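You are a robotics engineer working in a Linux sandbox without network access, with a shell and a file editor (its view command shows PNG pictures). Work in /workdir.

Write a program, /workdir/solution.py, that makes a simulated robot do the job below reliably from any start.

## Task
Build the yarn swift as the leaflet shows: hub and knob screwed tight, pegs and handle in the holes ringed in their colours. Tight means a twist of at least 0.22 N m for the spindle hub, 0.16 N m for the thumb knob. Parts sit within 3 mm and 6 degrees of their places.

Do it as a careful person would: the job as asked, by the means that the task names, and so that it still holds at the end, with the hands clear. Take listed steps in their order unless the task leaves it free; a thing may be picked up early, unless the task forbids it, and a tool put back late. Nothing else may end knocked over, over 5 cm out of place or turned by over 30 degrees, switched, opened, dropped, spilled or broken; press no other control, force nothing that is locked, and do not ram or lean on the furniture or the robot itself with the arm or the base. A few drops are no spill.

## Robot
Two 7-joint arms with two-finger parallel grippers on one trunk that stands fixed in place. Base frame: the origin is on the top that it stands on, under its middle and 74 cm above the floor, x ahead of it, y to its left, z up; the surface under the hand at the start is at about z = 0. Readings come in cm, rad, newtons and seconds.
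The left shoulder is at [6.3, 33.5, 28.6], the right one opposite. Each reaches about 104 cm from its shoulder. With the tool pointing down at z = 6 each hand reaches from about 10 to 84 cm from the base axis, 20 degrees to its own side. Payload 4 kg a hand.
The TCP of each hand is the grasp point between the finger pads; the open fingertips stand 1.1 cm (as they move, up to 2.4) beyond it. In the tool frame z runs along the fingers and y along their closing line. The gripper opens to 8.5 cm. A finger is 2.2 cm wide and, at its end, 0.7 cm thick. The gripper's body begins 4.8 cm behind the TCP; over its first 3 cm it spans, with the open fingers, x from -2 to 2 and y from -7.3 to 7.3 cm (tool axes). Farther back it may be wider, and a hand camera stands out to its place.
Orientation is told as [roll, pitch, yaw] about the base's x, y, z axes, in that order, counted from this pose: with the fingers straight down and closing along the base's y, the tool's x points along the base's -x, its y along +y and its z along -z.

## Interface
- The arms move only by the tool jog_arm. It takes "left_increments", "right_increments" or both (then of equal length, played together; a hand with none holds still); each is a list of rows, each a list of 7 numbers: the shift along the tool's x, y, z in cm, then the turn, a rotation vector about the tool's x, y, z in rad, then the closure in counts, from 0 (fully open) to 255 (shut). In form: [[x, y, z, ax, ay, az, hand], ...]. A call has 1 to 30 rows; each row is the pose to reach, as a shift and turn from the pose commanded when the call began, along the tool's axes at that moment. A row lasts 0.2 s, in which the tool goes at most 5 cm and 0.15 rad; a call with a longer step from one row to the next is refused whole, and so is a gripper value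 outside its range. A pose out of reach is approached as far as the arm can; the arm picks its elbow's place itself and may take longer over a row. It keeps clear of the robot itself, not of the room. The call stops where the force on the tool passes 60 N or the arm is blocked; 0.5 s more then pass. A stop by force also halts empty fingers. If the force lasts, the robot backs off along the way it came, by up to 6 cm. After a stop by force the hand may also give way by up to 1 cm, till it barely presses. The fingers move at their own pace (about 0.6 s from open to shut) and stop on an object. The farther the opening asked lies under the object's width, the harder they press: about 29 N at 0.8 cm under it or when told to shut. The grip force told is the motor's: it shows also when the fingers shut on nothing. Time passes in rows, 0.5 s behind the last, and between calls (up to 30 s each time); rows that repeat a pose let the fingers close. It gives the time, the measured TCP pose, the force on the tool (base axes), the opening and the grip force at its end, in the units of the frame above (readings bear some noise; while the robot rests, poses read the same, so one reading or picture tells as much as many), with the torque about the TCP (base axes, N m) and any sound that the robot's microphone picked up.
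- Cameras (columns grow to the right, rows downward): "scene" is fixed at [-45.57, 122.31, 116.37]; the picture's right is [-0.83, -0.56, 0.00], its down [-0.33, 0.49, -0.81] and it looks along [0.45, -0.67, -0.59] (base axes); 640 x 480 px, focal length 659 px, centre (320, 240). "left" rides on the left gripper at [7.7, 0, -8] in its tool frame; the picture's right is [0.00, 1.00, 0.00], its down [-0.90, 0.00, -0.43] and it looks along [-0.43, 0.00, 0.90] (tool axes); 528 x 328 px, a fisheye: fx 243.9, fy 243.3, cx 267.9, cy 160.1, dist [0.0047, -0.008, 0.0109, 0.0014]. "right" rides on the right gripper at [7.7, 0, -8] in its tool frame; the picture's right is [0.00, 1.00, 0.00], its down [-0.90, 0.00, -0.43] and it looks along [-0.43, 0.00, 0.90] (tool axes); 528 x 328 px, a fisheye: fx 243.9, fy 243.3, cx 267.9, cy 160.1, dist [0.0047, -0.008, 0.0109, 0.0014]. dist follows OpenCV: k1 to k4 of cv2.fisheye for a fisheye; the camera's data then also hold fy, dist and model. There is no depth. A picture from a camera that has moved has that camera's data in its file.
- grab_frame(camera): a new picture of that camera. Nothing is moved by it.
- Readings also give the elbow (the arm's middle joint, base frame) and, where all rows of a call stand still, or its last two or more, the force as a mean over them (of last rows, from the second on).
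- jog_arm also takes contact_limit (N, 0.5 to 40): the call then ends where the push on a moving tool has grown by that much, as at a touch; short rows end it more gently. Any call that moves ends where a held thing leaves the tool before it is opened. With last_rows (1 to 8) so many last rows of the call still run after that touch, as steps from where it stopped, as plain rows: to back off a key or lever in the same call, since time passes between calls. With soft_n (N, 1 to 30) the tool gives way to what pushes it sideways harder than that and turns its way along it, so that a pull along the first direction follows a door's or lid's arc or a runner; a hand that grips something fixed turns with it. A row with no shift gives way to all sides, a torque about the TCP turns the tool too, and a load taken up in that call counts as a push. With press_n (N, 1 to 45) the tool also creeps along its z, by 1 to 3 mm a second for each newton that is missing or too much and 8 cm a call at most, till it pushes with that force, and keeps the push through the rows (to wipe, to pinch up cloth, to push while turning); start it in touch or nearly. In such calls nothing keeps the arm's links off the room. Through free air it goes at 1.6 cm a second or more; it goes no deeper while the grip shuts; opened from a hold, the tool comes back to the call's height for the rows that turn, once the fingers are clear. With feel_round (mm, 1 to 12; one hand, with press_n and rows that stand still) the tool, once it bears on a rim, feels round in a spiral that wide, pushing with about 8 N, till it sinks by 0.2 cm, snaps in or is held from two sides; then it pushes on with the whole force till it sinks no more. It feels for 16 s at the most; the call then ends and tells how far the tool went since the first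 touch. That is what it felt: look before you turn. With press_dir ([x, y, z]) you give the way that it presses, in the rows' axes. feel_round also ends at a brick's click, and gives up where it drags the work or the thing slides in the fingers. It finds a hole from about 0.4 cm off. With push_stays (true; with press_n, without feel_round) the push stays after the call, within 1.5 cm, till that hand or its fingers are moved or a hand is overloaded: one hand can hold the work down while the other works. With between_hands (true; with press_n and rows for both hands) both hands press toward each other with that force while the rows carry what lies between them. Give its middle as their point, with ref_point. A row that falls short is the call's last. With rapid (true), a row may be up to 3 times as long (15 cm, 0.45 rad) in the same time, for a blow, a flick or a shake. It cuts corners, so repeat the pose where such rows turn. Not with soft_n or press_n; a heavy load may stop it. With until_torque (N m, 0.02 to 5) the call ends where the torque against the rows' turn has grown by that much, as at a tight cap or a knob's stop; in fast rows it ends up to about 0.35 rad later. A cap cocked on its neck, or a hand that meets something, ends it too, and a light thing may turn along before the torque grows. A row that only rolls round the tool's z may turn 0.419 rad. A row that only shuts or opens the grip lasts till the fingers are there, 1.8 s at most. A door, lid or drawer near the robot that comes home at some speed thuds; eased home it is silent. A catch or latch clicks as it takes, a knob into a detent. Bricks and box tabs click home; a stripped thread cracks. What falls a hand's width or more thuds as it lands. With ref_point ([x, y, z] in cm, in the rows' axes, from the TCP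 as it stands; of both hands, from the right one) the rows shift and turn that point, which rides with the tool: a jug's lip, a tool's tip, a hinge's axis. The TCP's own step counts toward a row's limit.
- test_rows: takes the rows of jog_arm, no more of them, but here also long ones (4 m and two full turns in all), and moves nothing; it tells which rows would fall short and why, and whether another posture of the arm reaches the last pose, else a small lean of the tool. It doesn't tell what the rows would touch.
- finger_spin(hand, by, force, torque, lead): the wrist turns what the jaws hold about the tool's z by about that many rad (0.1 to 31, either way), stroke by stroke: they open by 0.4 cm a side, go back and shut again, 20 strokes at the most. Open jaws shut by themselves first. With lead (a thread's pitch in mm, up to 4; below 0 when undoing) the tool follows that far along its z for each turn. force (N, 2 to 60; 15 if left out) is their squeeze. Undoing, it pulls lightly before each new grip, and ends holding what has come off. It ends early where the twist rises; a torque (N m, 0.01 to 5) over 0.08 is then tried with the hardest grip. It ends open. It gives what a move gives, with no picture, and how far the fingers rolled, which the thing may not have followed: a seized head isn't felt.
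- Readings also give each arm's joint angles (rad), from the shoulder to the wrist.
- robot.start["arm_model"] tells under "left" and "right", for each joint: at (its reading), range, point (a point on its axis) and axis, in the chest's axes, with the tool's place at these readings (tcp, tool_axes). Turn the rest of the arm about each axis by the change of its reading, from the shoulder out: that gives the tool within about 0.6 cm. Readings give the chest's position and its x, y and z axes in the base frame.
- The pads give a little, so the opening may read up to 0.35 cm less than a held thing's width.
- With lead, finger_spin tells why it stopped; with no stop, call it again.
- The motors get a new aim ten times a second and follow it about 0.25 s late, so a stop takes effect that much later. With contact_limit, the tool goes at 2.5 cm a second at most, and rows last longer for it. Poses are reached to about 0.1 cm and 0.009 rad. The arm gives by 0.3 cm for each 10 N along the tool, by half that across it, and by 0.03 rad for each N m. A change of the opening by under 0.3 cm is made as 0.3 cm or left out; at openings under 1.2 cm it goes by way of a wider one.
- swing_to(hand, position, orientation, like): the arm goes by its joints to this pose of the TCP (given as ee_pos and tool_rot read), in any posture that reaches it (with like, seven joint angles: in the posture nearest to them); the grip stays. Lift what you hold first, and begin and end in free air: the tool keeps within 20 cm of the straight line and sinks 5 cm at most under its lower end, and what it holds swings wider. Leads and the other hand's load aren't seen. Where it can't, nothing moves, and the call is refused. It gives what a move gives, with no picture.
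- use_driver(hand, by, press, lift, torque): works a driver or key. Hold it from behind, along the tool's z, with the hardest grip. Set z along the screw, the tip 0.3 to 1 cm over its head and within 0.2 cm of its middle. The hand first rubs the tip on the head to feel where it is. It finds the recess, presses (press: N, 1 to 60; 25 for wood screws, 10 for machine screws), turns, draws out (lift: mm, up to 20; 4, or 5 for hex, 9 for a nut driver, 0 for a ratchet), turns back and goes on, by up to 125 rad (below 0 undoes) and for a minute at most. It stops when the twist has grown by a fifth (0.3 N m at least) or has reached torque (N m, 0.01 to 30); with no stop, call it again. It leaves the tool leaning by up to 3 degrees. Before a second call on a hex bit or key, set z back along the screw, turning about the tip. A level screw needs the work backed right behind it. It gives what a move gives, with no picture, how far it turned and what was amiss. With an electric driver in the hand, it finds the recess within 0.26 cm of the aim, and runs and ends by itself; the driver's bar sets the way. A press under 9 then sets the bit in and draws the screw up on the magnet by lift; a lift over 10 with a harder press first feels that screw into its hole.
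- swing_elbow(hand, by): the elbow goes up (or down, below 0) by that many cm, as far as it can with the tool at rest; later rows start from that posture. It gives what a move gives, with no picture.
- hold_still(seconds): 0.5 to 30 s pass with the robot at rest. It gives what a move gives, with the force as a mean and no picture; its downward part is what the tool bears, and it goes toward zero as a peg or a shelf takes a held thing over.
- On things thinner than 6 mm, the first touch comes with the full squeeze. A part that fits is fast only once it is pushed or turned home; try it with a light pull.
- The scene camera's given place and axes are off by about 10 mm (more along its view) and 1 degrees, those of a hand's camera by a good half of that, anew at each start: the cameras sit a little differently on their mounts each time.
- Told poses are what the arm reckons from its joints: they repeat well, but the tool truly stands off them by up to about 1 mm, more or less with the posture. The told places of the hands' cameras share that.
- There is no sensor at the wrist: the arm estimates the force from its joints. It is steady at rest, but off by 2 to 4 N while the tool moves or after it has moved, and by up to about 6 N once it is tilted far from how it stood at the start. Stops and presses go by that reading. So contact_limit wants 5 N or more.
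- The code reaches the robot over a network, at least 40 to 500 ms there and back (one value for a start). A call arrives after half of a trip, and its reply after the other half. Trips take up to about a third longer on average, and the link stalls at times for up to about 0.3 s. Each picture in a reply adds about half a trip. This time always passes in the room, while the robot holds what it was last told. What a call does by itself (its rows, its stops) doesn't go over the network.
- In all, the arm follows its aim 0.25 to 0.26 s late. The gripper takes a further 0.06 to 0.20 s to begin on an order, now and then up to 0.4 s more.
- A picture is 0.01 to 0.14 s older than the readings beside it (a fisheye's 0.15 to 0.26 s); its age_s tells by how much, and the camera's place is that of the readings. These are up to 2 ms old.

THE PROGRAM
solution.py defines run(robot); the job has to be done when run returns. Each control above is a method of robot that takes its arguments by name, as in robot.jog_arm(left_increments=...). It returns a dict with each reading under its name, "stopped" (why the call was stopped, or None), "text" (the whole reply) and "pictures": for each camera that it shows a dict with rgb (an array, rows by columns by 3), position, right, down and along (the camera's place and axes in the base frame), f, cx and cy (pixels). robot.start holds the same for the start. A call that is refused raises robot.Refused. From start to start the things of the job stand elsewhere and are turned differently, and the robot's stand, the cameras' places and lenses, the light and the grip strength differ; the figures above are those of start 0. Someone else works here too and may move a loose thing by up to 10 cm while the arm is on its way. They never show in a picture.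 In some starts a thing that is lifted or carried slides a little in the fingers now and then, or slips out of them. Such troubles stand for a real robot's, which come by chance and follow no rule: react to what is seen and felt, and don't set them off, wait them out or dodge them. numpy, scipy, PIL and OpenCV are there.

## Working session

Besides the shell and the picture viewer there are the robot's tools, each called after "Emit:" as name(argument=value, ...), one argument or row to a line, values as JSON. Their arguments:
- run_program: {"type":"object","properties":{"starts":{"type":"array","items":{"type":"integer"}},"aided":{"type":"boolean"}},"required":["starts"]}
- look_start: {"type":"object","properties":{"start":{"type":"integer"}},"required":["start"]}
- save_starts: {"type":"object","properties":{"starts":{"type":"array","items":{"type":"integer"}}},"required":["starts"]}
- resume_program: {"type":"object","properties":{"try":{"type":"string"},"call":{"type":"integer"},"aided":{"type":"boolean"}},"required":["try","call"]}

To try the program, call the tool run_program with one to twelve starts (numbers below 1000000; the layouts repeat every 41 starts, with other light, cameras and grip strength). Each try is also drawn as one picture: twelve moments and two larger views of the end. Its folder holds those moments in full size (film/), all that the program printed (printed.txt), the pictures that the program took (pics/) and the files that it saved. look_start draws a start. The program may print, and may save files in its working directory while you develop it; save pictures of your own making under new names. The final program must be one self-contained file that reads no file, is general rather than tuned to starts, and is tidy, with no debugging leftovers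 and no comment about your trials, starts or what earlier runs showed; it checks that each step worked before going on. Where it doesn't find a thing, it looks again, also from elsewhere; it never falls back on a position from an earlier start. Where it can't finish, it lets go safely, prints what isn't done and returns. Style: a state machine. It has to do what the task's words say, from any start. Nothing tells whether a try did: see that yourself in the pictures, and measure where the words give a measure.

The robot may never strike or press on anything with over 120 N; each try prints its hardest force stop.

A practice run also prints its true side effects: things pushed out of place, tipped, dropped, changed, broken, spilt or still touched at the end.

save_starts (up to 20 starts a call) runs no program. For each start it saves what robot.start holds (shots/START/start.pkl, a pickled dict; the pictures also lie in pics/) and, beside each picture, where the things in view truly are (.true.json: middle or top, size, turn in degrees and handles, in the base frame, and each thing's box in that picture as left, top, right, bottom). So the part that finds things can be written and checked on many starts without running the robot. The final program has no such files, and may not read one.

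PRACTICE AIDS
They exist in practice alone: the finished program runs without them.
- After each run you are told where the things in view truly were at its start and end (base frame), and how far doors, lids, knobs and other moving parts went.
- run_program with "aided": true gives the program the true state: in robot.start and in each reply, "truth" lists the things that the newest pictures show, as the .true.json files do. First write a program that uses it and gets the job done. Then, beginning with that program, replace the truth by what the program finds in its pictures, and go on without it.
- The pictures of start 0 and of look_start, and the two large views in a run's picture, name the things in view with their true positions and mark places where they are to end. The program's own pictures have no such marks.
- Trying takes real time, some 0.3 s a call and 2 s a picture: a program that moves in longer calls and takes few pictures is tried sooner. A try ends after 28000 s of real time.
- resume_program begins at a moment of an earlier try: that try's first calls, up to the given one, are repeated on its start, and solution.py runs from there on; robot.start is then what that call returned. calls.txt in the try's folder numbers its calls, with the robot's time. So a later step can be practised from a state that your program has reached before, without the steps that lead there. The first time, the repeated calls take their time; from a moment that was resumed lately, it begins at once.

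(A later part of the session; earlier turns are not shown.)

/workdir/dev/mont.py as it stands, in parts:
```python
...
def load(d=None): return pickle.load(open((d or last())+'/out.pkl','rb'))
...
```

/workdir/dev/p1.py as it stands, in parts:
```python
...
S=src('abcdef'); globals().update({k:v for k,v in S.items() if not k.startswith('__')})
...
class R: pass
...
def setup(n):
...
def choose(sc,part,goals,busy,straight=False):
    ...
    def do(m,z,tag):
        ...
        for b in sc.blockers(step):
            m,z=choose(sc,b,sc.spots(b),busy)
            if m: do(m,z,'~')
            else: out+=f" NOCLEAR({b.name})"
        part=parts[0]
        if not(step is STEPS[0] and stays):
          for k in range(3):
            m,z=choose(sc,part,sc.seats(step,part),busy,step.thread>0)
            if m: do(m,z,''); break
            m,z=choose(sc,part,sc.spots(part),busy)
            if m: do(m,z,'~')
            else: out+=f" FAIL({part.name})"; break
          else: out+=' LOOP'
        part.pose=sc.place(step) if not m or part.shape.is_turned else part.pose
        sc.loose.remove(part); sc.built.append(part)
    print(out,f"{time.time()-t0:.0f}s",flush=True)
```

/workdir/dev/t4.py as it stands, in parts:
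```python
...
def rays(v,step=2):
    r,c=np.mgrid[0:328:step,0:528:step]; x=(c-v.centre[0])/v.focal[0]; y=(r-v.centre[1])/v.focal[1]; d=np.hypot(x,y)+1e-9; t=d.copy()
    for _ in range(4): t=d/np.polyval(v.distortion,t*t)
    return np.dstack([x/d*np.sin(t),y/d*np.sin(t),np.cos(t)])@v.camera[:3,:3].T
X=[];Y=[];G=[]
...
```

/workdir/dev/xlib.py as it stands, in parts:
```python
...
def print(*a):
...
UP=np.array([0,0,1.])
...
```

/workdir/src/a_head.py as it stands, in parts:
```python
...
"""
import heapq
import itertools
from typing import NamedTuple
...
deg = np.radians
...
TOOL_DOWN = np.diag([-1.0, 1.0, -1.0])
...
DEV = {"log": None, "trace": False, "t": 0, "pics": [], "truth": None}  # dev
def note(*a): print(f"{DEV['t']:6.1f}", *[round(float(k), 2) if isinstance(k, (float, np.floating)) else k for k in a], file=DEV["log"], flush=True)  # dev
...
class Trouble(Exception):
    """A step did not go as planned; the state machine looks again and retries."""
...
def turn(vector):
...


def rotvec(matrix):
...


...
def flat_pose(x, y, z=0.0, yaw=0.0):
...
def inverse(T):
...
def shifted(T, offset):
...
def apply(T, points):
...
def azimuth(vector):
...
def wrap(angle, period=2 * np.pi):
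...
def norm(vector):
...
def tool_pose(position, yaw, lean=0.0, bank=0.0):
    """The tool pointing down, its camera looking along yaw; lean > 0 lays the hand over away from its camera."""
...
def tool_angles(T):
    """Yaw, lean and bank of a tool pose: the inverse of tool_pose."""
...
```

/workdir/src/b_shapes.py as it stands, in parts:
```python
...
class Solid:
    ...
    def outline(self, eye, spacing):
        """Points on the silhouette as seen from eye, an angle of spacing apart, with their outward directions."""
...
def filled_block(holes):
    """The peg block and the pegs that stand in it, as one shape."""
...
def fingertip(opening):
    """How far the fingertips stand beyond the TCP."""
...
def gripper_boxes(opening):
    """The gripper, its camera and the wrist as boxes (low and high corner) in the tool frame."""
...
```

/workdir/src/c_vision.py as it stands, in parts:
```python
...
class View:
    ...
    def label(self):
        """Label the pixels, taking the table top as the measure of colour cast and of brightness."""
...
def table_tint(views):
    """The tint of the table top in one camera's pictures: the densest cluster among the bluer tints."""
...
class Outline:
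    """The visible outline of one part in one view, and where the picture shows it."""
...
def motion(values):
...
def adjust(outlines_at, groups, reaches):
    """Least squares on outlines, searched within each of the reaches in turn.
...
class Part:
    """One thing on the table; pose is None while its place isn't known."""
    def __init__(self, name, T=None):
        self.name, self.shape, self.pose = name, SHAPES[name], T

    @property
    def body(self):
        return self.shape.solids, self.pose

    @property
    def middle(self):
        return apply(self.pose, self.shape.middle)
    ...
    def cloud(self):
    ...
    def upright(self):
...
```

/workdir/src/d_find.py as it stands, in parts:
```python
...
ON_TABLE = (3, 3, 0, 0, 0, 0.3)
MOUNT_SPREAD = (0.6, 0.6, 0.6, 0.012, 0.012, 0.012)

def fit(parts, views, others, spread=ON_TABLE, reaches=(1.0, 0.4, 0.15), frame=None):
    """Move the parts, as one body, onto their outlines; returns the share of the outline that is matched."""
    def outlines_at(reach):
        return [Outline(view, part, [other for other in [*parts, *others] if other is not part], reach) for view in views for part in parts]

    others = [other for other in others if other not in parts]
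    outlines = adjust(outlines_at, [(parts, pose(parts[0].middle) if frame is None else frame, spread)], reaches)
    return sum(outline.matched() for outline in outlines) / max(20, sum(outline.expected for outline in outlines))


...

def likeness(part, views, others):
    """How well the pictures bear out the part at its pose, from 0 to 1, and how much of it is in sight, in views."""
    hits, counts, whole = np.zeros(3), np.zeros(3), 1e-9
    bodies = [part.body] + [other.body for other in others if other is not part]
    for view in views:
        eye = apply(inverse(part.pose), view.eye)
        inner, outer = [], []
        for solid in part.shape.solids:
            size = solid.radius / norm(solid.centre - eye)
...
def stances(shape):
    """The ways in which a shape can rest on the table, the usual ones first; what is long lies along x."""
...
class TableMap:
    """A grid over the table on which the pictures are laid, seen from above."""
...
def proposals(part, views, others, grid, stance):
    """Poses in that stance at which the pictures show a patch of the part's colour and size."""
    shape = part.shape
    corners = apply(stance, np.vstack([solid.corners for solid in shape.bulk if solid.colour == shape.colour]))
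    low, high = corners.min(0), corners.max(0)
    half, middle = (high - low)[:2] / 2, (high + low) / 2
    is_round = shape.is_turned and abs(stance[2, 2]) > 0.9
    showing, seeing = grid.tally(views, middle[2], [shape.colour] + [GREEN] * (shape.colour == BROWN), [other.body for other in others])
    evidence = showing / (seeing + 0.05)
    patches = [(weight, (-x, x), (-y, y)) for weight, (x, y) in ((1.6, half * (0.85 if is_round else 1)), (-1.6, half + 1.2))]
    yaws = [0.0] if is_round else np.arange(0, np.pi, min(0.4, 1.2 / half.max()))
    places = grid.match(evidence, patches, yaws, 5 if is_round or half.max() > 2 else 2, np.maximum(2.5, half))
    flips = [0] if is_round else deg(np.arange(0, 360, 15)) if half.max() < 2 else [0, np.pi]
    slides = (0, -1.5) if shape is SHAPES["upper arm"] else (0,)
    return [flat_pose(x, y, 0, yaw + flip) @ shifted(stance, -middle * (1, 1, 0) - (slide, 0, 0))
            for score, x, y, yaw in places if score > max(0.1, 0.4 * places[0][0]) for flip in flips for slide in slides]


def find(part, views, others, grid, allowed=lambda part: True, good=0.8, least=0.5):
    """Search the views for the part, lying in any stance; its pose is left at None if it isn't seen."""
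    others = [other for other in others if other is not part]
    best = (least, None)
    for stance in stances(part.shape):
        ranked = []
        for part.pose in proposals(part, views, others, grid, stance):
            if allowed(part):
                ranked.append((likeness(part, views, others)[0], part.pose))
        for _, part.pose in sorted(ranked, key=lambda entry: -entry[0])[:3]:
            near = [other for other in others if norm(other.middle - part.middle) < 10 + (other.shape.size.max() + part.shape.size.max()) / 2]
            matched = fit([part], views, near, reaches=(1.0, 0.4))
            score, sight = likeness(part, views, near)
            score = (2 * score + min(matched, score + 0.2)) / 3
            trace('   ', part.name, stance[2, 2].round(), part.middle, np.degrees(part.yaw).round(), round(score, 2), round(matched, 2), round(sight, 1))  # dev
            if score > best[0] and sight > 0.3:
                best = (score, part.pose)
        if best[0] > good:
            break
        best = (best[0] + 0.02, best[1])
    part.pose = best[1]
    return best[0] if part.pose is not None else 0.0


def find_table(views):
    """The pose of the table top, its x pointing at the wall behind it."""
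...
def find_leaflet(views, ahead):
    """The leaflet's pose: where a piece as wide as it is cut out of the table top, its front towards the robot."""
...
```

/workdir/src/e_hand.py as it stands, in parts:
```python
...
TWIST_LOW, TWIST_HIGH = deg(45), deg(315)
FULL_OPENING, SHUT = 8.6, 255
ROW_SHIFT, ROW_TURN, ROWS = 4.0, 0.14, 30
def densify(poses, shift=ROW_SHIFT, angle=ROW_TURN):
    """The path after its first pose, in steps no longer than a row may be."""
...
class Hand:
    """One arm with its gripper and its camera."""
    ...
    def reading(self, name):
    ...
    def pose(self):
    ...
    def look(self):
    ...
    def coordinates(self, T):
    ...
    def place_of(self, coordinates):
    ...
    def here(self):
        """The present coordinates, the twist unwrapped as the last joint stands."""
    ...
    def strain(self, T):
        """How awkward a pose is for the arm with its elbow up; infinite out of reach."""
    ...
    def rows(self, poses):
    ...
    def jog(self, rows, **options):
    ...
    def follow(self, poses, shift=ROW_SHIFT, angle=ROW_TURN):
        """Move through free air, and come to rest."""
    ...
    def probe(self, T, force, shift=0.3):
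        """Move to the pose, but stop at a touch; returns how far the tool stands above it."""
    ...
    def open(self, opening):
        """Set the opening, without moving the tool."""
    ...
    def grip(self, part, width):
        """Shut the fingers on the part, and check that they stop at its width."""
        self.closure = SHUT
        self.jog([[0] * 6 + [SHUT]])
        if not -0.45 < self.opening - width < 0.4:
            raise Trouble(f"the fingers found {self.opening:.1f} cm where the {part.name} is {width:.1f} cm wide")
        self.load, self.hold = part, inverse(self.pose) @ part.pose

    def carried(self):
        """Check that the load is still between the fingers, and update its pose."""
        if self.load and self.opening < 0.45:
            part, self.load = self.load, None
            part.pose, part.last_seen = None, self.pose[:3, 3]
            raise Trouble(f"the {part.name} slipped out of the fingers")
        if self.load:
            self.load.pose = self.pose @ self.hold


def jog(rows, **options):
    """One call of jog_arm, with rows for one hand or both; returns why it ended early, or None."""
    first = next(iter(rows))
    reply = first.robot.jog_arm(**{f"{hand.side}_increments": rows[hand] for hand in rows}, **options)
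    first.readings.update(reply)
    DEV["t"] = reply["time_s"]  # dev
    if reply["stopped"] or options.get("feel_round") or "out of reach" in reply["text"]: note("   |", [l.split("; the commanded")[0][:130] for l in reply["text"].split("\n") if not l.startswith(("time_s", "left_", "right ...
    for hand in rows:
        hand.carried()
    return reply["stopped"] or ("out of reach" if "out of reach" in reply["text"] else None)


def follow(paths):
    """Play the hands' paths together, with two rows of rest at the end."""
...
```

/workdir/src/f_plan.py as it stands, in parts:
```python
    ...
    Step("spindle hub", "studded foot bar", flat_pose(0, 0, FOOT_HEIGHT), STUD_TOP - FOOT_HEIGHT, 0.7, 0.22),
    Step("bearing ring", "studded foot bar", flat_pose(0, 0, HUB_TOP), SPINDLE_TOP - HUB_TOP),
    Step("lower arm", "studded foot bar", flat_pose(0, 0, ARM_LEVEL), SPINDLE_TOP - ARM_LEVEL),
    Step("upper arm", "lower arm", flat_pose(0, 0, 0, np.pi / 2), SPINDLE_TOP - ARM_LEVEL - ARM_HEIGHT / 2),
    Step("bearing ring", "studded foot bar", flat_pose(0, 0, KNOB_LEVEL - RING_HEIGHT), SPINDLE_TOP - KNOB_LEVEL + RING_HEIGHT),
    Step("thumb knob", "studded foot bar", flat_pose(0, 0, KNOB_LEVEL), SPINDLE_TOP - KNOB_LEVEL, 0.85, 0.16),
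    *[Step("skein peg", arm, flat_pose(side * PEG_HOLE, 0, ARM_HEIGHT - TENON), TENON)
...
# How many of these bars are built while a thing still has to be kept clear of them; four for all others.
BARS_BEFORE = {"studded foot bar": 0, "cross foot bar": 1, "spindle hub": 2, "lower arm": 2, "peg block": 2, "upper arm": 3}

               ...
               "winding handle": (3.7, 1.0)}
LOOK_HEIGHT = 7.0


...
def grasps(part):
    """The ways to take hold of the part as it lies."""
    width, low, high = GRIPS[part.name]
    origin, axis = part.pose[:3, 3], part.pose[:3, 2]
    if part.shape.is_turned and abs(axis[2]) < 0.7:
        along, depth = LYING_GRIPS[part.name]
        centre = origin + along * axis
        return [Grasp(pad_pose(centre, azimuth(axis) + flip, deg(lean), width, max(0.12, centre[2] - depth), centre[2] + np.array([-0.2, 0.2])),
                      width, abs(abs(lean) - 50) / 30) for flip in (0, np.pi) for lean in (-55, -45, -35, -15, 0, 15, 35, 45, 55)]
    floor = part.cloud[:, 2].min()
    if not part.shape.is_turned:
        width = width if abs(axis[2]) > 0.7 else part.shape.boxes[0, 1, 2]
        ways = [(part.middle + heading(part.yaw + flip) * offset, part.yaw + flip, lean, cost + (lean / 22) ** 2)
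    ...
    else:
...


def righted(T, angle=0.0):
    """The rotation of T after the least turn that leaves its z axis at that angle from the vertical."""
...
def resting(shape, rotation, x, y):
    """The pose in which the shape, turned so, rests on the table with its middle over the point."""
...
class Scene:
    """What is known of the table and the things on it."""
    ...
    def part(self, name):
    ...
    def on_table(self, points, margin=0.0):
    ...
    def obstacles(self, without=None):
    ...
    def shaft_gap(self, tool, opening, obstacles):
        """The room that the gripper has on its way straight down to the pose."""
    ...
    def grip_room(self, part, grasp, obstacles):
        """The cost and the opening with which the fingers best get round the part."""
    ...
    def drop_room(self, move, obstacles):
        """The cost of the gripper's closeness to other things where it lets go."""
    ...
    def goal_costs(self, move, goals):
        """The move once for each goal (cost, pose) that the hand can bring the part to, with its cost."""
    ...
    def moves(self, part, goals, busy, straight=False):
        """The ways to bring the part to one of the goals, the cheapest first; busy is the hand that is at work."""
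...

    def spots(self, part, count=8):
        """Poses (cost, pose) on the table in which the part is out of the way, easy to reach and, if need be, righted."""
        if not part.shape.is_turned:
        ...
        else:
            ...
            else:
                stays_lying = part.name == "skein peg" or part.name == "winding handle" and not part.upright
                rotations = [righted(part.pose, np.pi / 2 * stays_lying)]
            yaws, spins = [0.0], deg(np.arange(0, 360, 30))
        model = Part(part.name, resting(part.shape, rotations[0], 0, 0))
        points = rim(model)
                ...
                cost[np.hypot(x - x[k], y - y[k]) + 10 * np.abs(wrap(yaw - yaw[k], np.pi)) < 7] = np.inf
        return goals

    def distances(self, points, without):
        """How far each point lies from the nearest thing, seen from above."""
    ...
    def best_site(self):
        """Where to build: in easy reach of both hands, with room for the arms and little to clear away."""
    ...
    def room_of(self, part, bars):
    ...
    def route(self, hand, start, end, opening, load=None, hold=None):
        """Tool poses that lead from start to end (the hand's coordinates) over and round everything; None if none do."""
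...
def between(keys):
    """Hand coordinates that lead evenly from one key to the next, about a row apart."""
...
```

```bash
cd /workdir; python3 - <<'E'
p='src/f_plan.py'; s=open(p).read()
s=s.replace('''                      width, abs(abs(lean) - 50) / 30) for flip in (0, np.pi) for lean in (-55, -45, -35, -15, 0, 15, 35, 45, 55)]''',
'''                      width, cost) for flip in (0, np.pi) for lean, cost in LYING_LEANS.items()]''')
s=s.replace('''LOOK_HEIGHT = 7.0
''','''LYING_LEANS = {-45: 0.8, -35: 0.3, -28: 1.5, -15: 0.5, 0: 0.0, 15: 0.5, 45: 0.3, 55: 0.0}
LOOK_HEIGHT = 7.0
''')
s=s.replace('''    def spots(self, part, count=8):
        """Poses (cost, pose) on the table in which the part is out of the way, easy to reach and, if need be, righted."""''','''    def spots(self, part, lying=False, count=8):
        """Poses (cost, pose) on the table in which the part is out of the way and easy to take up again.

        A turned part is stood upright; if it stands on its head, or is to stay lying, it is laid on its side.
        """''')
s=s.replace('''            else:
                stays_lying = part.name == "skein peg" or part.name == "winding handle" and not part.upright
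                rotations = [righted(part.pose, np.pi / 2 * stays_lying)]
''','''            else:
                rotations = [righted(part.pose, np.pi / 2 * lying)]
''')
s=s.replace('''        return goals

    def distances''','''        obstacles = self.obstacles(part)
        return [(cost + self.righting_cost(Part(part.name, T), obstacles), T) for cost, T in goals] if lying else goals

    def righting_cost(self, part, obstacles):
        """The cost of the best grasp with which a lying part can be stood upright."""
        steep = [(grasp.cost + min(hand.strain(grasp.tool) for hand in self.hands), grasp) for grasp in grasps(part)
                 if grasp.tool[:3, 2] @ part.pose[:3, 2] < -0.55]
        cost, grasp = min(steep, key=lambda entry: entry[0])
        return 2 * (cost + self.grip_room(part, grasp, obstacles)[0]) if cost < 2 else np.inf

    def distances''')
open(p,'w').write(s)
p='dev/p1.py'; s=open(p).read()
s=s.replace('''            m,z=choose(sc,part,sc.spots(part),busy)
            if m: do(m,z,'~')
''','''            m,z=choose(sc,part,sc.spots(part),busy)
            if not m: m,z=choose(sc,part,sc.spots(part,True),busy)
            if m: do(m,z,'~')
''').replace('''            m,z=choose(sc,b,sc.spots(b),busy)
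''','''            m,z=choose(sc,b,sc.spots(b),busy)
            if not m: m,z=choose(sc,b,sc.spots(b,True),busy)
''').replace("range(3):\n            m,z","range(4):\n            m,z")
s=s.replace('''    print(out,''','''    print(' '.join(w for w in out.split() if len(w)!=4 and not w.endswith('<-15') or 'spi' in w or w[0]=='('),''')
open(p,'w').write(s)
E
cd dev; (timeout 550 python3 p1.py $(seq 0 14) > /tmp/p_a.txt 2>&1 &  timeout 550 python3 p1.py $(seq 15 29) > /tmp/p_b.txt 2>&1; wait); cat /tmp/p_a.txt /tmp/p_b.txt | sed 's/miss0 //'
```

```text
0 (34,-2,0) ~spiL4<-45 spiL lowR<15 winL<-15^27 5s
1 (28,-2,150) ~thuR ~spiR6o1.0 ~spiR3<45 spiR uppR<-15^27 6s
2 (38,-16,10) croRo1.0 ~spiR<-35 ~spiR ~spiR ~spiR skeR<15 winR^27 11s
3 (28,-3,0) ~spiR3<55 spiR uppR^27 beaL6<-40 skeR^27 winR^27 4s
4 (32,-3,0) ~thuR ~spiR<-35 spiR uppR11<-15o0.5 winR^27 5s
5 (28,9,0) ~spiR ~spiR3<45 spiR^26 4s
6 (26,12,10) ~spiR5<-35 spiR 4s
7 (35,-10,50) ~thuL stuL<15 ~spiL4<-35 spiL 5s
8 (23,14,10) ~spiL8<-28 spiL 4s
9 (26,-8,10) ~spiL3<-35 ~spiL<45 spiL beaR<15 winR^27 5s
10 (26,-4,10) ~spiR ~spiR<-35 spiR beaR<15 lowR<15 uppR^27 skeL<15^27 4s
11 (29,12,140) ~spiL8<-45 ~spiR4<-35^38 spiR lowL3<-30 uppR^27 5s
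12 (28,6,160) ~spiL5<-45 spiL thuL3 4s
13 (30,6,150) ~thuR ~spiL ~spiR<45 spiR 5s
14 (34,2,160) ~spiL3<-35 spiL skeR<-15^27 winR^27 5s
15 (28,9,4) ~spiL5<-45 ~spiL4<-35 spiL skeL^27 5s
16 (34,12,30) ~spiL5<-28 spiL 5s
17 (28,9,50) ~spiR3^38 ~spiR4<-45 spiR beaR<15 ~winL skeR^27 6s
18 (28,-8,90) ~spiL6<-45 spiL uppR^32 5s
19 (29,0,120) ~spiL10<-28^27 spiL lowL^32 uppLo1.0 skeL^27 winL<15 4s
20 (20,-10,100) ~spiL4<-35 spiL skeR<-15^31 6s
21 (22,12,60) miss1 skeR^32 winR<-15^27 4s
22 (32,21,140) ~spiL9<-35 spiL lowL<-15^27 uppL^27 beaL4<-28 skeL^27 winL<15 4s
23 (24,10,150) ~spiL6<-45 spiL 4s
24 (34,27,60) croR<15 ~spiL8<-35 spiL beaR<15 skeR<15 4s
25 (32,10,150) ~thuR ~spiL4<-45 spiL beaR3<15 winL<15 3s
26 (26,9,70) croL4o1.0 ~spiL6<-45 spiL uppL4o1.0 beaL3<-28 4s
27 (28,-10,60) ~spiR<15 ~spiR3<-35 spiR 5s
28 (29,14,60) ~spiR4<-35 spiR 4s
29 (28,10,120) ~spiL3 ~spiL4<-35 spiL 5s
```

```bash
cd /workdir/dev; cat > p3.py <<'E'
from p1 import *
sc,hands=setup(2); sc.site,_=sc.best_site()
for nm,T in(('studded foot bar',sc.site),('cross foot bar',sc.site@flat_pose(0,0,0,np.pi/2))):
    p=sc.part(nm); p.pose=T; sc.loose.remove(p); sc.built.append(p)
hub=sc.part('spindle hub')
for k in range(2):
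    m,z=choose(sc,hub,sc.spots(hub,True),None); hub.pose=m.goal
    print('at',hub.middle,np.degrees(azimuth(hub.pose[:,2])), [(round(c,1),T[:2,3]) for c,T in sc.spots(hub)[::12]])
    for m in itertools.islice(sc.moves(hub,sc.spots(hub),None),8):
        h=m.hand; g=hub.pose@inverse(m.hold); e=h.coordinates(shifted(m.goal@inverse(m.hold),UP*5))
        print(h.side,round(S['DEV']['cost'],1),h.coordinates(g),e,bool(sc.route(h,h.here,h.coordinates(shifted(g,UP*LOOK_HEIGHT)),m.opening)),bool(sc.route(h,h.coordinates(g),e,m.width,hub,m.hold)))
E
python3 p3.py
```

```text
at [24.   -8.    1.77] -96.00000000000001 [(np.float64(0.0), array([24., -8.])), (np.float64(0.7), array([28.,  0.])), (np.float64(0.7), array([34.,  4.])), (np.float64(1.1), array([ 18., -12.])), (np.float64(1.2), array([46., -6.])), (np.float64(1.6), array([ 14., -18.])), (np.float64(1.8), array([ 18., -24.])), (np.float64(1.8), array([30., 18.]))]
left 4.4 [-1.14 43.46  2.89  2.61 -0.61  0.  ] [-1.41 50.55  7.47  2.88  0.96 -0.  ] False True
left 4.9 [-1.14 43.46  2.89  2.61 -0.61  0.  ] [-1.34 58.03  7.47  1.76  0.96 -0.  ] False True
left 6.0 [-1.14 43.32  2.92  2.6  -0.49  0.  ] [-1.41 50.52  7.31  2.88  1.08 -0.  ] False True
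left 7.2 [-1.14 43.32  2.92  2.6  -0.49  0.  ] [-1.39 51.93  7.31  1.29  1.08 -0.  ] False True
at [24.   -8.    1.77] -96.00000000000001 [(np.float64(0.0), array([24., -8.])), (np.float64(0.7), array([28.,  0.])), (np.float64(0.7), array([34.,  4.])), (np.float64(1.1), array([ 18., -12.])), (np.float64(1.2), array([46., -6.])), (np.float64(1.6), array([ 14., -18.])), (np.float64(1.8), array([ 18., -24.])), (np.float64(1.8), array([30., 18.]))]
left 4.4 [-1.14 43.46  2.89  2.61 -0.61  0.  ] [-1.41 50.55  7.47  2.88  0.96 -0.  ] False True
left 4.9 [-1.14 43.46  2.89  2.61 -0.61  0.  ] [-1.34 58.03  7.47  1.76  0.96 -0.  ] False True
left 6.0 [-1.14 43.32  2.92  2.6  -0.49  0.  ] [-1.41 50.52  7.31  2.88  1.08 -0.  ] False True
left 7.2 [-1.14 43.32  2.92  2.6  -0.49  0.  ] [-1.39 51.93  7.31  1.29  1.08 -0.  ] False True
```

```bash
cd /workdir; python3 - <<'E'
p='src/d_find.py'; s=open(p).read()
a=s.index("def fit(parts"); b=s.index("def likeness(")
s=s[:a]+'''def fit_groups(parts, views, others, groups, reaches):
    """Adjust the groups to the parts' outlines; returns the share of the outline that is then matched."""
    def outlines_at(reach):
        return [Outline(view, part, [other for other in everything if other is not part], reach) for view in views for part in parts]

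    everything = parts + [other for other in others if other not in parts]
    outlines = adjust(outlines_at, groups, reaches)
    return sum(outline.matched() for outline in outlines) / max(20, sum(outline.expected for outline in outlines))


def fit(part, views, others, spread=ON_TABLE, reaches=(1.0, 0.4), frame=None):
    """Move the part onto its outline, about its middle unless a frame is given."""
    return fit_groups([part], views, others, [([part], pose(part.middle) if frame is None else frame, spread)], reaches)


def calibrate(parts, views, others, reaches):
    """Correct the mounts of the cameras together with the places of the parts that they see."""
    hands = {view.hand.side: view.hand for view in views}.values()
    groups = [([part], pose(part.middle), ON_TABLE) for part in parts] + [([hand], None, MOUNT_SPREAD) for hand in hands]
    return fit_groups(parts, views, others, groups, reaches)


'''+s[b:]
s=s.replace("fit([part], views, near, reaches=(1.0, 0.4))","fit(part, views, near)")
s=s.replace('''def find(part, views, others, grid, allowed=lambda part: True, good=0.8, least=0.5):
    """Search the views for the part, lying in any stance; its pose is left at None if it isn't seen."""
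    others = [other for other in others if other is not part]
    best = (least, None)
    for stance in stances(part.shape):''','''def find(part, views, others, allowed, least, rests=None):
    """Search the views for the part in any of its rests; its pose is left at None unless it scores at least so much."""
    others, grid = [other for other in others if other is not part], TableMap()
    best = (least, None)
    for stance in rests or stances(part.shape):''').replace("if best[0] > good:","if best[0] > 0.82 and best[1] is not None:")
open(p,'w').write(s)
p='src/c_vision.py'; s=open(p).read()
s=s.replace('''        self.name, self.shape, self.pose = name, SHAPES[name], T
''','''        self.name, self.shape, self.pose = name, SHAPES[name], T
        self.last_seen = None  # where to look first while it is lost
        self.step = None  # the step that built it in
        self.hole = None  # where it stands in the peg block

    def lose(self):
        self.last_seen, self.pose, self.hole = self.middle, None, None
''')
open(p,'w').write(s)
p='src/e_hand.py'; s=open(p).read()
a=s.index("        if self.load and self.opening < 0.45:"); b=s.index("def jog(rows")
s=s[:a]+'''        if self.load:
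            self.load.pose = self.pose @ self.hold
            if self.opening < 0.45:
                part, self.load = self.load, None
                part.lose()
                raise Trouble(f"the {part.name} slipped out of the fingers")


'''+s[b:]
s=s.replace("        self.load, self.hold = part, inverse(self.pose) @ part.pose\n","        self.load, self.hold, part.hole = part, inverse(self.pose) @ part.pose, None\n")
open(p,'w').write(s)
p='src/a_head.py'; s=open(p).read()
s=s.replace("import heapq\n","import enum\nimport heapq\n")
s+='''def truth(*parts):  # dev
    out = []  # dev
    for part in parts if DEV["truth"] else ():  # dev
        c = [t for t in DEV["truth"] if t["name"] == part.name]  # dev
        if c and part.pose is not None:  # dev
            m = apply(part.pose, SHAPES[part.name].middle); t = min(c, key=lambda t: norm(m - t["centre"]))  # dev
            yaw = "" if part.shape.is_turned else f"y{np.degrees(wrap(part.yaw - deg(t['yaw']), np.pi / 2)):.1f}"  # dev
            out.append(f"[{part.name.split()[0]} {m - t['centre']} {yaw} tilt {np.degrees(np.arccos(np.clip(part.pose[2, 2], -1, 1))):.1f}/{t['tilt']}]")  # dev
    return " ".join(out)  # dev
'''
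open(p,'w').write(s)
E
cat > src/g_watch.py <<'E'

# ---------------------------------------------------------------- keeping the scene up to date

BARS = ("upper arm", "lower arm", "studded foot bar", "cross foot bar")
SEARCH_ORDER = (*BARS[:2], "peg block", *BARS[2:], "spindle hub", "thumb knob", "winding handle", "bearing ring", "skein peg")
NUDGED = (0.3, 0.3, 0, 0, 0, 0.05)
IN_HAND = (0.15, 0.1, 0.15, 0.003, 0.03, 0.003)
SLID_IN_HAND = (1.0, 0.1, 1.0, 0.01, 0.3, 0.01)


class Lookout:
    """Brings the scene in line with the pictures."""

    def __init__(self, scene):
        self.scene = scene
        self.block_holes = BLOCK_HOLES[:4]

    @property
    def lost(self):
        scene = self.scene
        pegs_due = [part for part in scene.loose if part.name == "skein peg" and part.last_seen is None]
        parts = [part for part in [scene.block, *scene.loose] if part.pose is None and (scene.block.pose is not None or part not in pegs_due)]
        return sorted(parts, key=lambda part: SEARCH_ORDER.index(part.name))

    @property
    def bars(self):
        return [part for part in self.scene.things if part.name in BARS]

    def is_plausible(self, part):
        return self.scene.on_table(part.middle, -1) and all(
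            norm(other.cloud - part.middle).min() > 1.15 for other in self.scene.things if other is not part)

    def survey(self, views):
        """Find the table, the leaflet and the parts, correcting the cameras roughly on the way."""
        scene = self.scene
        for hand in scene.hands:
            hand.table_tint = table_tint([view for view in views if view.hand is hand])
        for view in views:
            view.label()
        self.find_room(views)
        arms = [scene.part(name) for name in BARS[:2]]
        for arm in arms:
            find(arm, views, scene.things, self.is_plausible, 0.3, stances(arm.shape)[:1])
        calibrate(self.bars, views, scene.things, (1.5, 0.8, 0.4))
        for arm in arms:
            arm.pose = None
        self.seek(views, 0.6, [part for part in self.lost if not part.shape.is_turned])
        calibrate(self.bars, views, scene.things, (0.6, 0.3))
        self.find_room(views)
        self.seek(views, 0.65)

    def find_room(self, views):
        self.scene.table = find_table(views)
        self.scene.leaflet.pose = find_leaflet(views, azimuth(self.scene.table[:, 0]))

    def seek(self, views, least, parts=None):
        """Search the views for what is lost."""
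        for part in parts or self.lost:
            if part is self.scene.block:
                self.find_block(views, least)
            else:
                score = find(part, views, self.scene.things, self.is_plausible, least)
                note("find", part.name, score, part.pose is not None and part.middle, truth(part))  # dev

    def find_block(self, views, least):
        """Find the peg block, and the holes in which its pegs stand."""
        scene, block = self.scene, self.scene.block
        pegs = [part for part in scene.loose if part.name == "skein peg" and part.pose is None and part.last_seen is None]
        block.shape = filled_block(self.block_holes)
        score = find(block, views, scene.things, self.is_plausible, least)
        block.shape = SHAPES["peg block"]
        note("find block", score, block.pose is not None and block.middle, truth(block))  # dev
        if block.pose is not None:
            places = {x: block.pose @ flat_pose(x, 0, BLOCK_HEIGHT - TENON) for x in BLOCK_HOLES}
            holes = sorted(places, key=lambda x: -likeness(Part("skein peg", places[x]), views, scene.things)[0])
            for peg, x in zip(pegs, holes):
                peg.pose, peg.hole = places[x], x

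    def lose_block(self):
        pegs = [part for part in self.scene.loose if part.hole is not None]
        self.block_holes = [peg.hole for peg in pegs]
        for peg in pegs:
            peg.pose, peg.hole = None, None
        self.scene.block.lose()

    def confirm(self, part, view):
        """Refine the part's pose from a close view; says whether it is there."""
        before, others = part.pose, self.scene.things
        spread = (0.5, 0.5, 0, 0, 0, 0.02 if part.name != "thumb knob" and part.shape.is_turned and part.upright else 0.2)
        matched = fit(part, [view], others, spread, (1.0, 0.4, 0.15))
        score, sight = likeness(part, [view], others)
        note("confirm", part.name, "matched", matched, "like", score, "sight", sight, "moved", part.pose[:2, 3] - before[:2, 3], truth(part))  # dev
        if matched < 0.45 or score < 0.6:
            part.pose = before
        return part.pose is not before

    def notice_changes(self, view, busy):
        """Follow the loose things near the camera, and mark those as lost whose places are bare."""
        scene = self.scene
        for part in [scene.block, *scene.loose]:
            if part is busy or part.pose is None or part.hole is not None or norm(part.cloud[::10] - view.eye).min() > 35:
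                continue
            score, sight = likeness(part, [view], scene.things)
            if sight > 0.3 and score < 0.3:
                note("gone?", part.name, score, sight, truth(part))  # dev
                self.lose_block() if part is scene.block else part.lose()
            elif sight > 0.3 and part is not scene.block:
                before = part.pose
                if fit(part, [view], scene.things, NUDGED, (0.8, 0.3)) < 0.5:
                    part.pose = before

    def riders(self, arm):
        return [part for part in self.scene.built if part.name == arm or part.shape.is_turned and part.step.on == arm]

    def move_swift(self, parts, motion):
        for part in parts:
            part.pose = motion @ part.pose
        self.scene.site = self.scene.built[0].pose

    def track_swift(self, views):
        """Refine the pose of what is built, whose arms may have turned; says whether it is there."""
        scene, built = self.scene, self.scene.built
        if not built:
            return True
        lower, upper = self.riders("lower arm"), self.riders("upper arm")
        before = [part.pose for part in built]
        for reaches, slack in (((0.5, 0.2, 0.1), 1), ((2.5, 1.0, 0.4, 0.15), 5)):
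            axis = built[0].pose
            groups = [(built, axis, (0.3 * slack, 0.3 * slack, 0, 0, 0, 0.03 * slack)), (lower + upper, axis, (0, 0, 0, 0, 0, 0.1)),
                      (lower, axis, (0.02, 0.02, 0, 0, 0, 0.01)), (upper, axis, (0.02, 0.02, 0, 0, 0, 0.01))]
            matched = fit_groups(built, views, scene.things, [group for group in groups if group[0]], reaches)
            bars = [likeness(part, views, scene.things) for part in built if part.name in BARS]
            score = min([score for score, sight in bars if sight > 0.15], default=1.0)
            note("   swift matched", matched, "like", score, truth(*[p for p in built if p.name in BARS and p.name[0] != "c"]))  # dev
            if matched > 0.5 and score > 0.55:
                scene.site = built[0].pose
                return True
            for part, part.pose in zip(built, before):
                pass
            if lower:
                self.best_turn(lower + upper, views)
        return False

    def best_turn(self, parts, views):
        """Turn the parts about the spindle to where the pictures show the arms."""
        axis, scores = self.scene.built[0].pose, []
        notch = axis @ flat_pose(0, 0, 0, deg(6)) @ inverse(axis)
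        self.move_swift(parts, np.linalg.matrix_power(inverse(notch), 15))
        for k in range(-14, 16):
            self.move_swift(parts, notch)
            scores.append(sum(likeness(part, views, self.scene.things)[0] for part in parts if part.name in BARS) - 0.002 * abs(k))
        self.move_swift(parts, np.linalg.matrix_power(inverse(notch), 29 - int(np.argmax(scores))))

    def find_swift(self, views):
        """Search for what is built by its uppermost bar."""
        scene = self.scene
        bar = [part for part in scene.built if part.name in BARS][-1]
        model, others = Part(bar.name), [part for part in scene.things if part not in scene.built]
        find(model, views, others, lambda part: norm(part.middle - bar.middle) < 25, 0.45, [pose(UP * bar.pose[2, 3])])
        if model.pose is None:
            return False
        flip = np.pi * (abs(wrap(model.yaw - bar.yaw)) > np.pi / 2)
        self.move_swift(scene.built, model.pose @ flat_pose(0, 0, 0, flip) @ inverse(bar.pose))
        return self.track_swift(views)

    def measure_hold(self, hand, view):
        """Refine how the load sits between the fingers, where it may have slid or turned; says whether it is seen there."""
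        part, others = hand.load, self.scene.things
        pad, before = hand.pose @ pose((0, 0, fingertip(hand.opening) - 1.0)), part.pose
        matched = fit(part, [view], others, IN_HAND, (0.4, 0.15, 0.1), pad)
        best = (matched + likeness(part, [view], others)[0], part.pose)
        first = best[0]  # dev
        if matched < 0.75:
            starts = []
            for pitch, x, z in itertools.product(deg(np.arange(-80, 81, 10)), (-0.8, 0, 0.8), (0, 0.8)):
                part.pose = pad @ motion([x, 0, z, 0, pitch, 0]) @ inverse(pad) @ before
                starts.append((likeness(part, [view], others)[0] - 0.1 * abs(pitch), part.pose))
            for _, part.pose in [best] + sorted(starts, key=lambda start: -start[0])[:4]:
                matched = fit(part, [view], others, SLID_IN_HAND, (1.0, 0.4, 0.15), pad)
                best = max(best, (matched + likeness(part, [view], others)[0] - 0.1, part.pose), key=lambda entry: entry[0])
        part.pose = best[1]
        change = inverse(pad) @ part.pose @ inverse(before) @ pad  # dev
        note("   hold", first, best[0], "slid", change[:3, 3], np.degrees(rotvec(change)[1]), truth(part))  # dev
        hand.hold = inverse(hand.pose) @ part.pose
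        return best[0] > 0.9

    def height_over(self, part, place, views):
        """How far the part sits above the place, on the upright line through it; None if it isn't seen there."""
        scene, starts = self.scene, []
        others = [other for other in scene.things if other is not part]
        for lift in np.arange(0, 3.1, 0.5):
            part.pose = shifted(place, UP * lift)
            starts.append((likeness(part, views, others)[0] - 0.03 * lift, part.pose))
        part.pose = max(starts, key=lambda start: start[0])[1]
        spread = (0.03, 0.03, 0.5, 0.01, 0.01, 0.01 if part.shape.is_turned and part.name != "thumb knob" else 0.2)
        matched = fit(part, views, others, spread, (0.8, 0.3, 0.1), pose(part.pose[:3, 3]))
        score, sight = likeness(part, views, others)
        note("   sits", part.name, part.pose[:3, 3] - place[:3, 3], "matched", matched, "like", score, sight, truth(part))  # dev
        return part.pose[2, 3] - place[2, 3] if matched > 0.45 and score > 0.55 else None
E
cat > src/h_build.py <<'E'

# ---------------------------------------------------------------- the state machine

State = enum.Enum("State", "SURVEY CALIBRATE CHOOSE_SITE PLAN PICK CARRY SET_DOWN INSERT SCREW CHECK ALIGN INSPECT "
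                           "RECOVER SEARCH GIVE_UP DONE")

SURVEY_POINT = np.array([36.0, 21.0, 44.0])
SWEEP = deg([90, 180, 270])
SEARCH_POINTS = [(36, 21), (36, -21), (38, 50), (38, -50), (20, 0), (48, 0), (5, 65), (5, -65)]
TROUBLES_PER_STEP = 8
PRESS, STROKE = 14.0, deg(225)


class Builder:
    """Each state is a method that returns the next state; a Trouble leads to RECOVER."""

    def __init__(self, robot):
        self.robot = robot
        readings = dict(robot.start)
        self.hands = [Hand(robot, side, readings) for side in ("left", "right")]
        self.scene = Scene(self.hands)
        self.lookout = Lookout(self.scene)
        self.todo = list(STEPS)
        self.hand, self.parked = None, set()
        self.move, self.fitting = None, False
        self.views = []
        self.calibrated, self.swift_lost = False, False
        self.troubles, self.shifts = 0, 0

    def run(self):
        state = State.SURVEY
        while state is not State.DONE:
            note(state.name, self.todo[0].part if self.todo else "")  # dev
            try:
                state = getattr(self, state.name.lower())()
            except (Trouble, self.robot.Refused) as trouble:
                print(f"{state.name}: {trouble}")
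                note("TROUBLE", state.name, trouble)  # dev
                self.troubles += 1
                state = State.DONE if state is State.GIVE_UP else State.RECOVER if self.troubles <= TROUBLES_PER_STEP else State.GIVE_UP
        print("Not done: " + ", ".join(step.part for step in self.todo) if self.todo else "The yarn swift is built.")

    # ------------------------------------------------------------ getting about

    def use(self, hand):
        """Make this the hand at work, and park the other one out of its way."""
        for other in self.hands:
            if other is not hand and other not in self.parked:
                self.park(other)
        self.hand = hand
        self.parked.discard(hand)

    def park(self, hand):
        for direction in (60, 85, 110, 135):
            rest = np.array([hand.sign * deg(direction), 32, 33, np.clip(hand.here[3], deg(100), deg(260)), 0, 0])
            if self.scene.gap(gripper_boxes(FULL_OPENING), hand.place_of(rest), self.scene.obstacles(), 5) > 4.9 and self.travel(hand, rest):
                self.parked.add(hand)
                return
        raise Trouble(f"found no way to park the {hand.side} hand")

    def travel(self, hand, end):
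        """Go to the hand coordinates by a free way; says whether there was one."""
        route = self.scene.route(hand, hand.here, end, hand.opening, hand.load, hand.hold)
        if route is None or not hand.reaches(route):
            return False
        hand.follow(route, *((3.0, 0.11) if hand.load else ()))
        return True

    def hover(self, hand, point, height, twist):
        """Go to look down from over the point, as far as the hand reaches it and higher where something is in the way."""
        direction, radius = hand.coordinates(flat_pose(*point[:2]))[:2]
        obstacles = self.scene.obstacles()
        for lift, reach in itertools.product((0, 6, 12), (56, 48, 40)):
            end = np.array([direction, np.clip(radius, 31, reach), height + lift, twist, 0, 0])
            if self.scene.gap(gripper_boxes(hand.opening), hand.place_of(end), obstacles, 3) > 2.5:
                return self.travel(hand, end)
        return False

    def nearest_hand(self, point):
        return min(self.hands, key=lambda hand: abs(norm(point[:2] - hand.base[:2]) - 42) + 8 * (hand is not self.hand))

    def sweep(self, hand, twists=SWEEP):
        return twists if hand.here[3] < np.pi else twists[::-1]

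    def observe(self, busy=None):
        """Take a picture with the hand at work, and follow the loose things in it."""
        view = self.hand.look()
        self.views = [view]
        self.lookout.notice_changes(view, busy)
        return view

    def track_swift(self):
        if not self.lookout.track_swift(self.views) and not self.lookout.find_swift(self.views):
            self.swift_lost = True
            raise Trouble("the swift isn't where it stood")

    # ------------------------------------------------------------ the first look

    def survey(self):
        """Look over the whole table from high up, with both hands."""
        sweeps = {hand: self.sweep(hand) for hand in self.hands}
        for k in range(len(SWEEP)):
            paths = {}
            for hand, twists in sweeps.items():
                hand.closure = 220
                end = hand.coordinates(pose(SURVEY_POINT * (1, hand.sign, 1), TOOL_DOWN))
                end[3] = twists[k]
                risen = hand.here + (0, 0, np.clip(32 - hand.here[2], 0, 8), 0, 0, 0)
                paths[hand] = densify([hand.pose] + [hand.place_of(c) for c in between([risen, end])])
            follow(paths)
            self.views += [hand.look() for hand in self.hands]
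        self.lookout.survey(self.views)
        if self.scene.leaflet.pose is None:
            print("The leaflet isn't seen.")
        return State.CALIBRATE if self.lookout.bars else State.SEARCH

    def calibrate(self):
        """Look at a bar from close by and from all sides, which tells how each camera sits on its hand."""
        for hand in self.hands:
            self.use(hand)
            bar = min(self.lookout.bars, key=lambda bar: abs(norm(bar.middle - hand.base) - 40))
            for twist, height in zip(self.sweep(hand, deg([65, 140, 220, 295])), (9, 18, 9, 13)):
                if self.hover(hand, bar.middle, height, twist):
                    self.views.append(hand.look())
        matched = calibrate(self.lookout.bars, self.views, self.scene.things, (0.6, 0.3, 0.1))
        for hand in self.hands: note("mount", hand.side, hand.correction[:3, 3], np.degrees(rotvec(hand.correction)), matched)  # dev
        if matched < 0.5:
            self.views = []
            raise Trouble("the pictures of the bars don't agree")
        for part in self.scene.loose:
            if part.pose is not None and part.shape.is_turned:
                fit(part, self.views, self.scene.things, NUDGED)
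        self.lookout.seek(self.views, 0.65)
        self.calibrated = True
        return State.SEARCH

    def search(self):
        """Look for whatever is lost: first where it was last seen, then all over the table."""
        lookout = self.lookout
        points = [part.last_seen for part in lookout.lost if part.last_seen is not None]
        points = [self.scene.site[:3, 3]] * self.swift_lost + points + SEARCH_POINTS
        for point in map(np.array, points):
            if not lookout.lost and not self.swift_lost:
                break
            hand = self.nearest_hand(point)
            self.use(hand)
            hand.open(1.2)
            for twist in self.sweep(hand):
                if (lookout.lost or self.swift_lost) and self.hover(hand, point, 24, twist):
                    self.views = self.views[-5:] + [hand.look()]
                    self.swift_lost = self.swift_lost and not lookout.find_swift(self.views)
                    lookout.seek(self.views, 0.72)
            lookout.seek(self.views, 0.6)
        if lookout.lost or self.swift_lost:
            raise Trouble("didn't find the " + ", the ".join([part.name for part in lookout.lost] + ["swift"] * self.swift_lost))
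        return State.CALIBRATE if not self.calibrated else State.PLAN if self.scene.built else State.CHOOSE_SITE

    def choose_site(self):
        scene = self.scene
        scene.site, stays = scene.best_site()
        if stays and not scene.blockers(self.todo[0]):
            self.build_in(scene.part("studded foot bar"))
        return State.PLAN

    # ------------------------------------------------------------ one part after the other

    def build_in(self, part):
        self.scene.loose.remove(part)
        self.scene.built.append(part)
        part.step = self.todo.pop(0)
        self.troubles = self.shifts = 0
        note("BUILT", part.name)  # dev

    def plan(self):
        """Choose the next move: clear the way, fit the next part, or first put it where it can be gripped for that."""
        scene = self.scene
        if self.lookout.lost:
            return State.SEARCH
        if not self.todo:
            return State.INSPECT
        step = self.todo[0]
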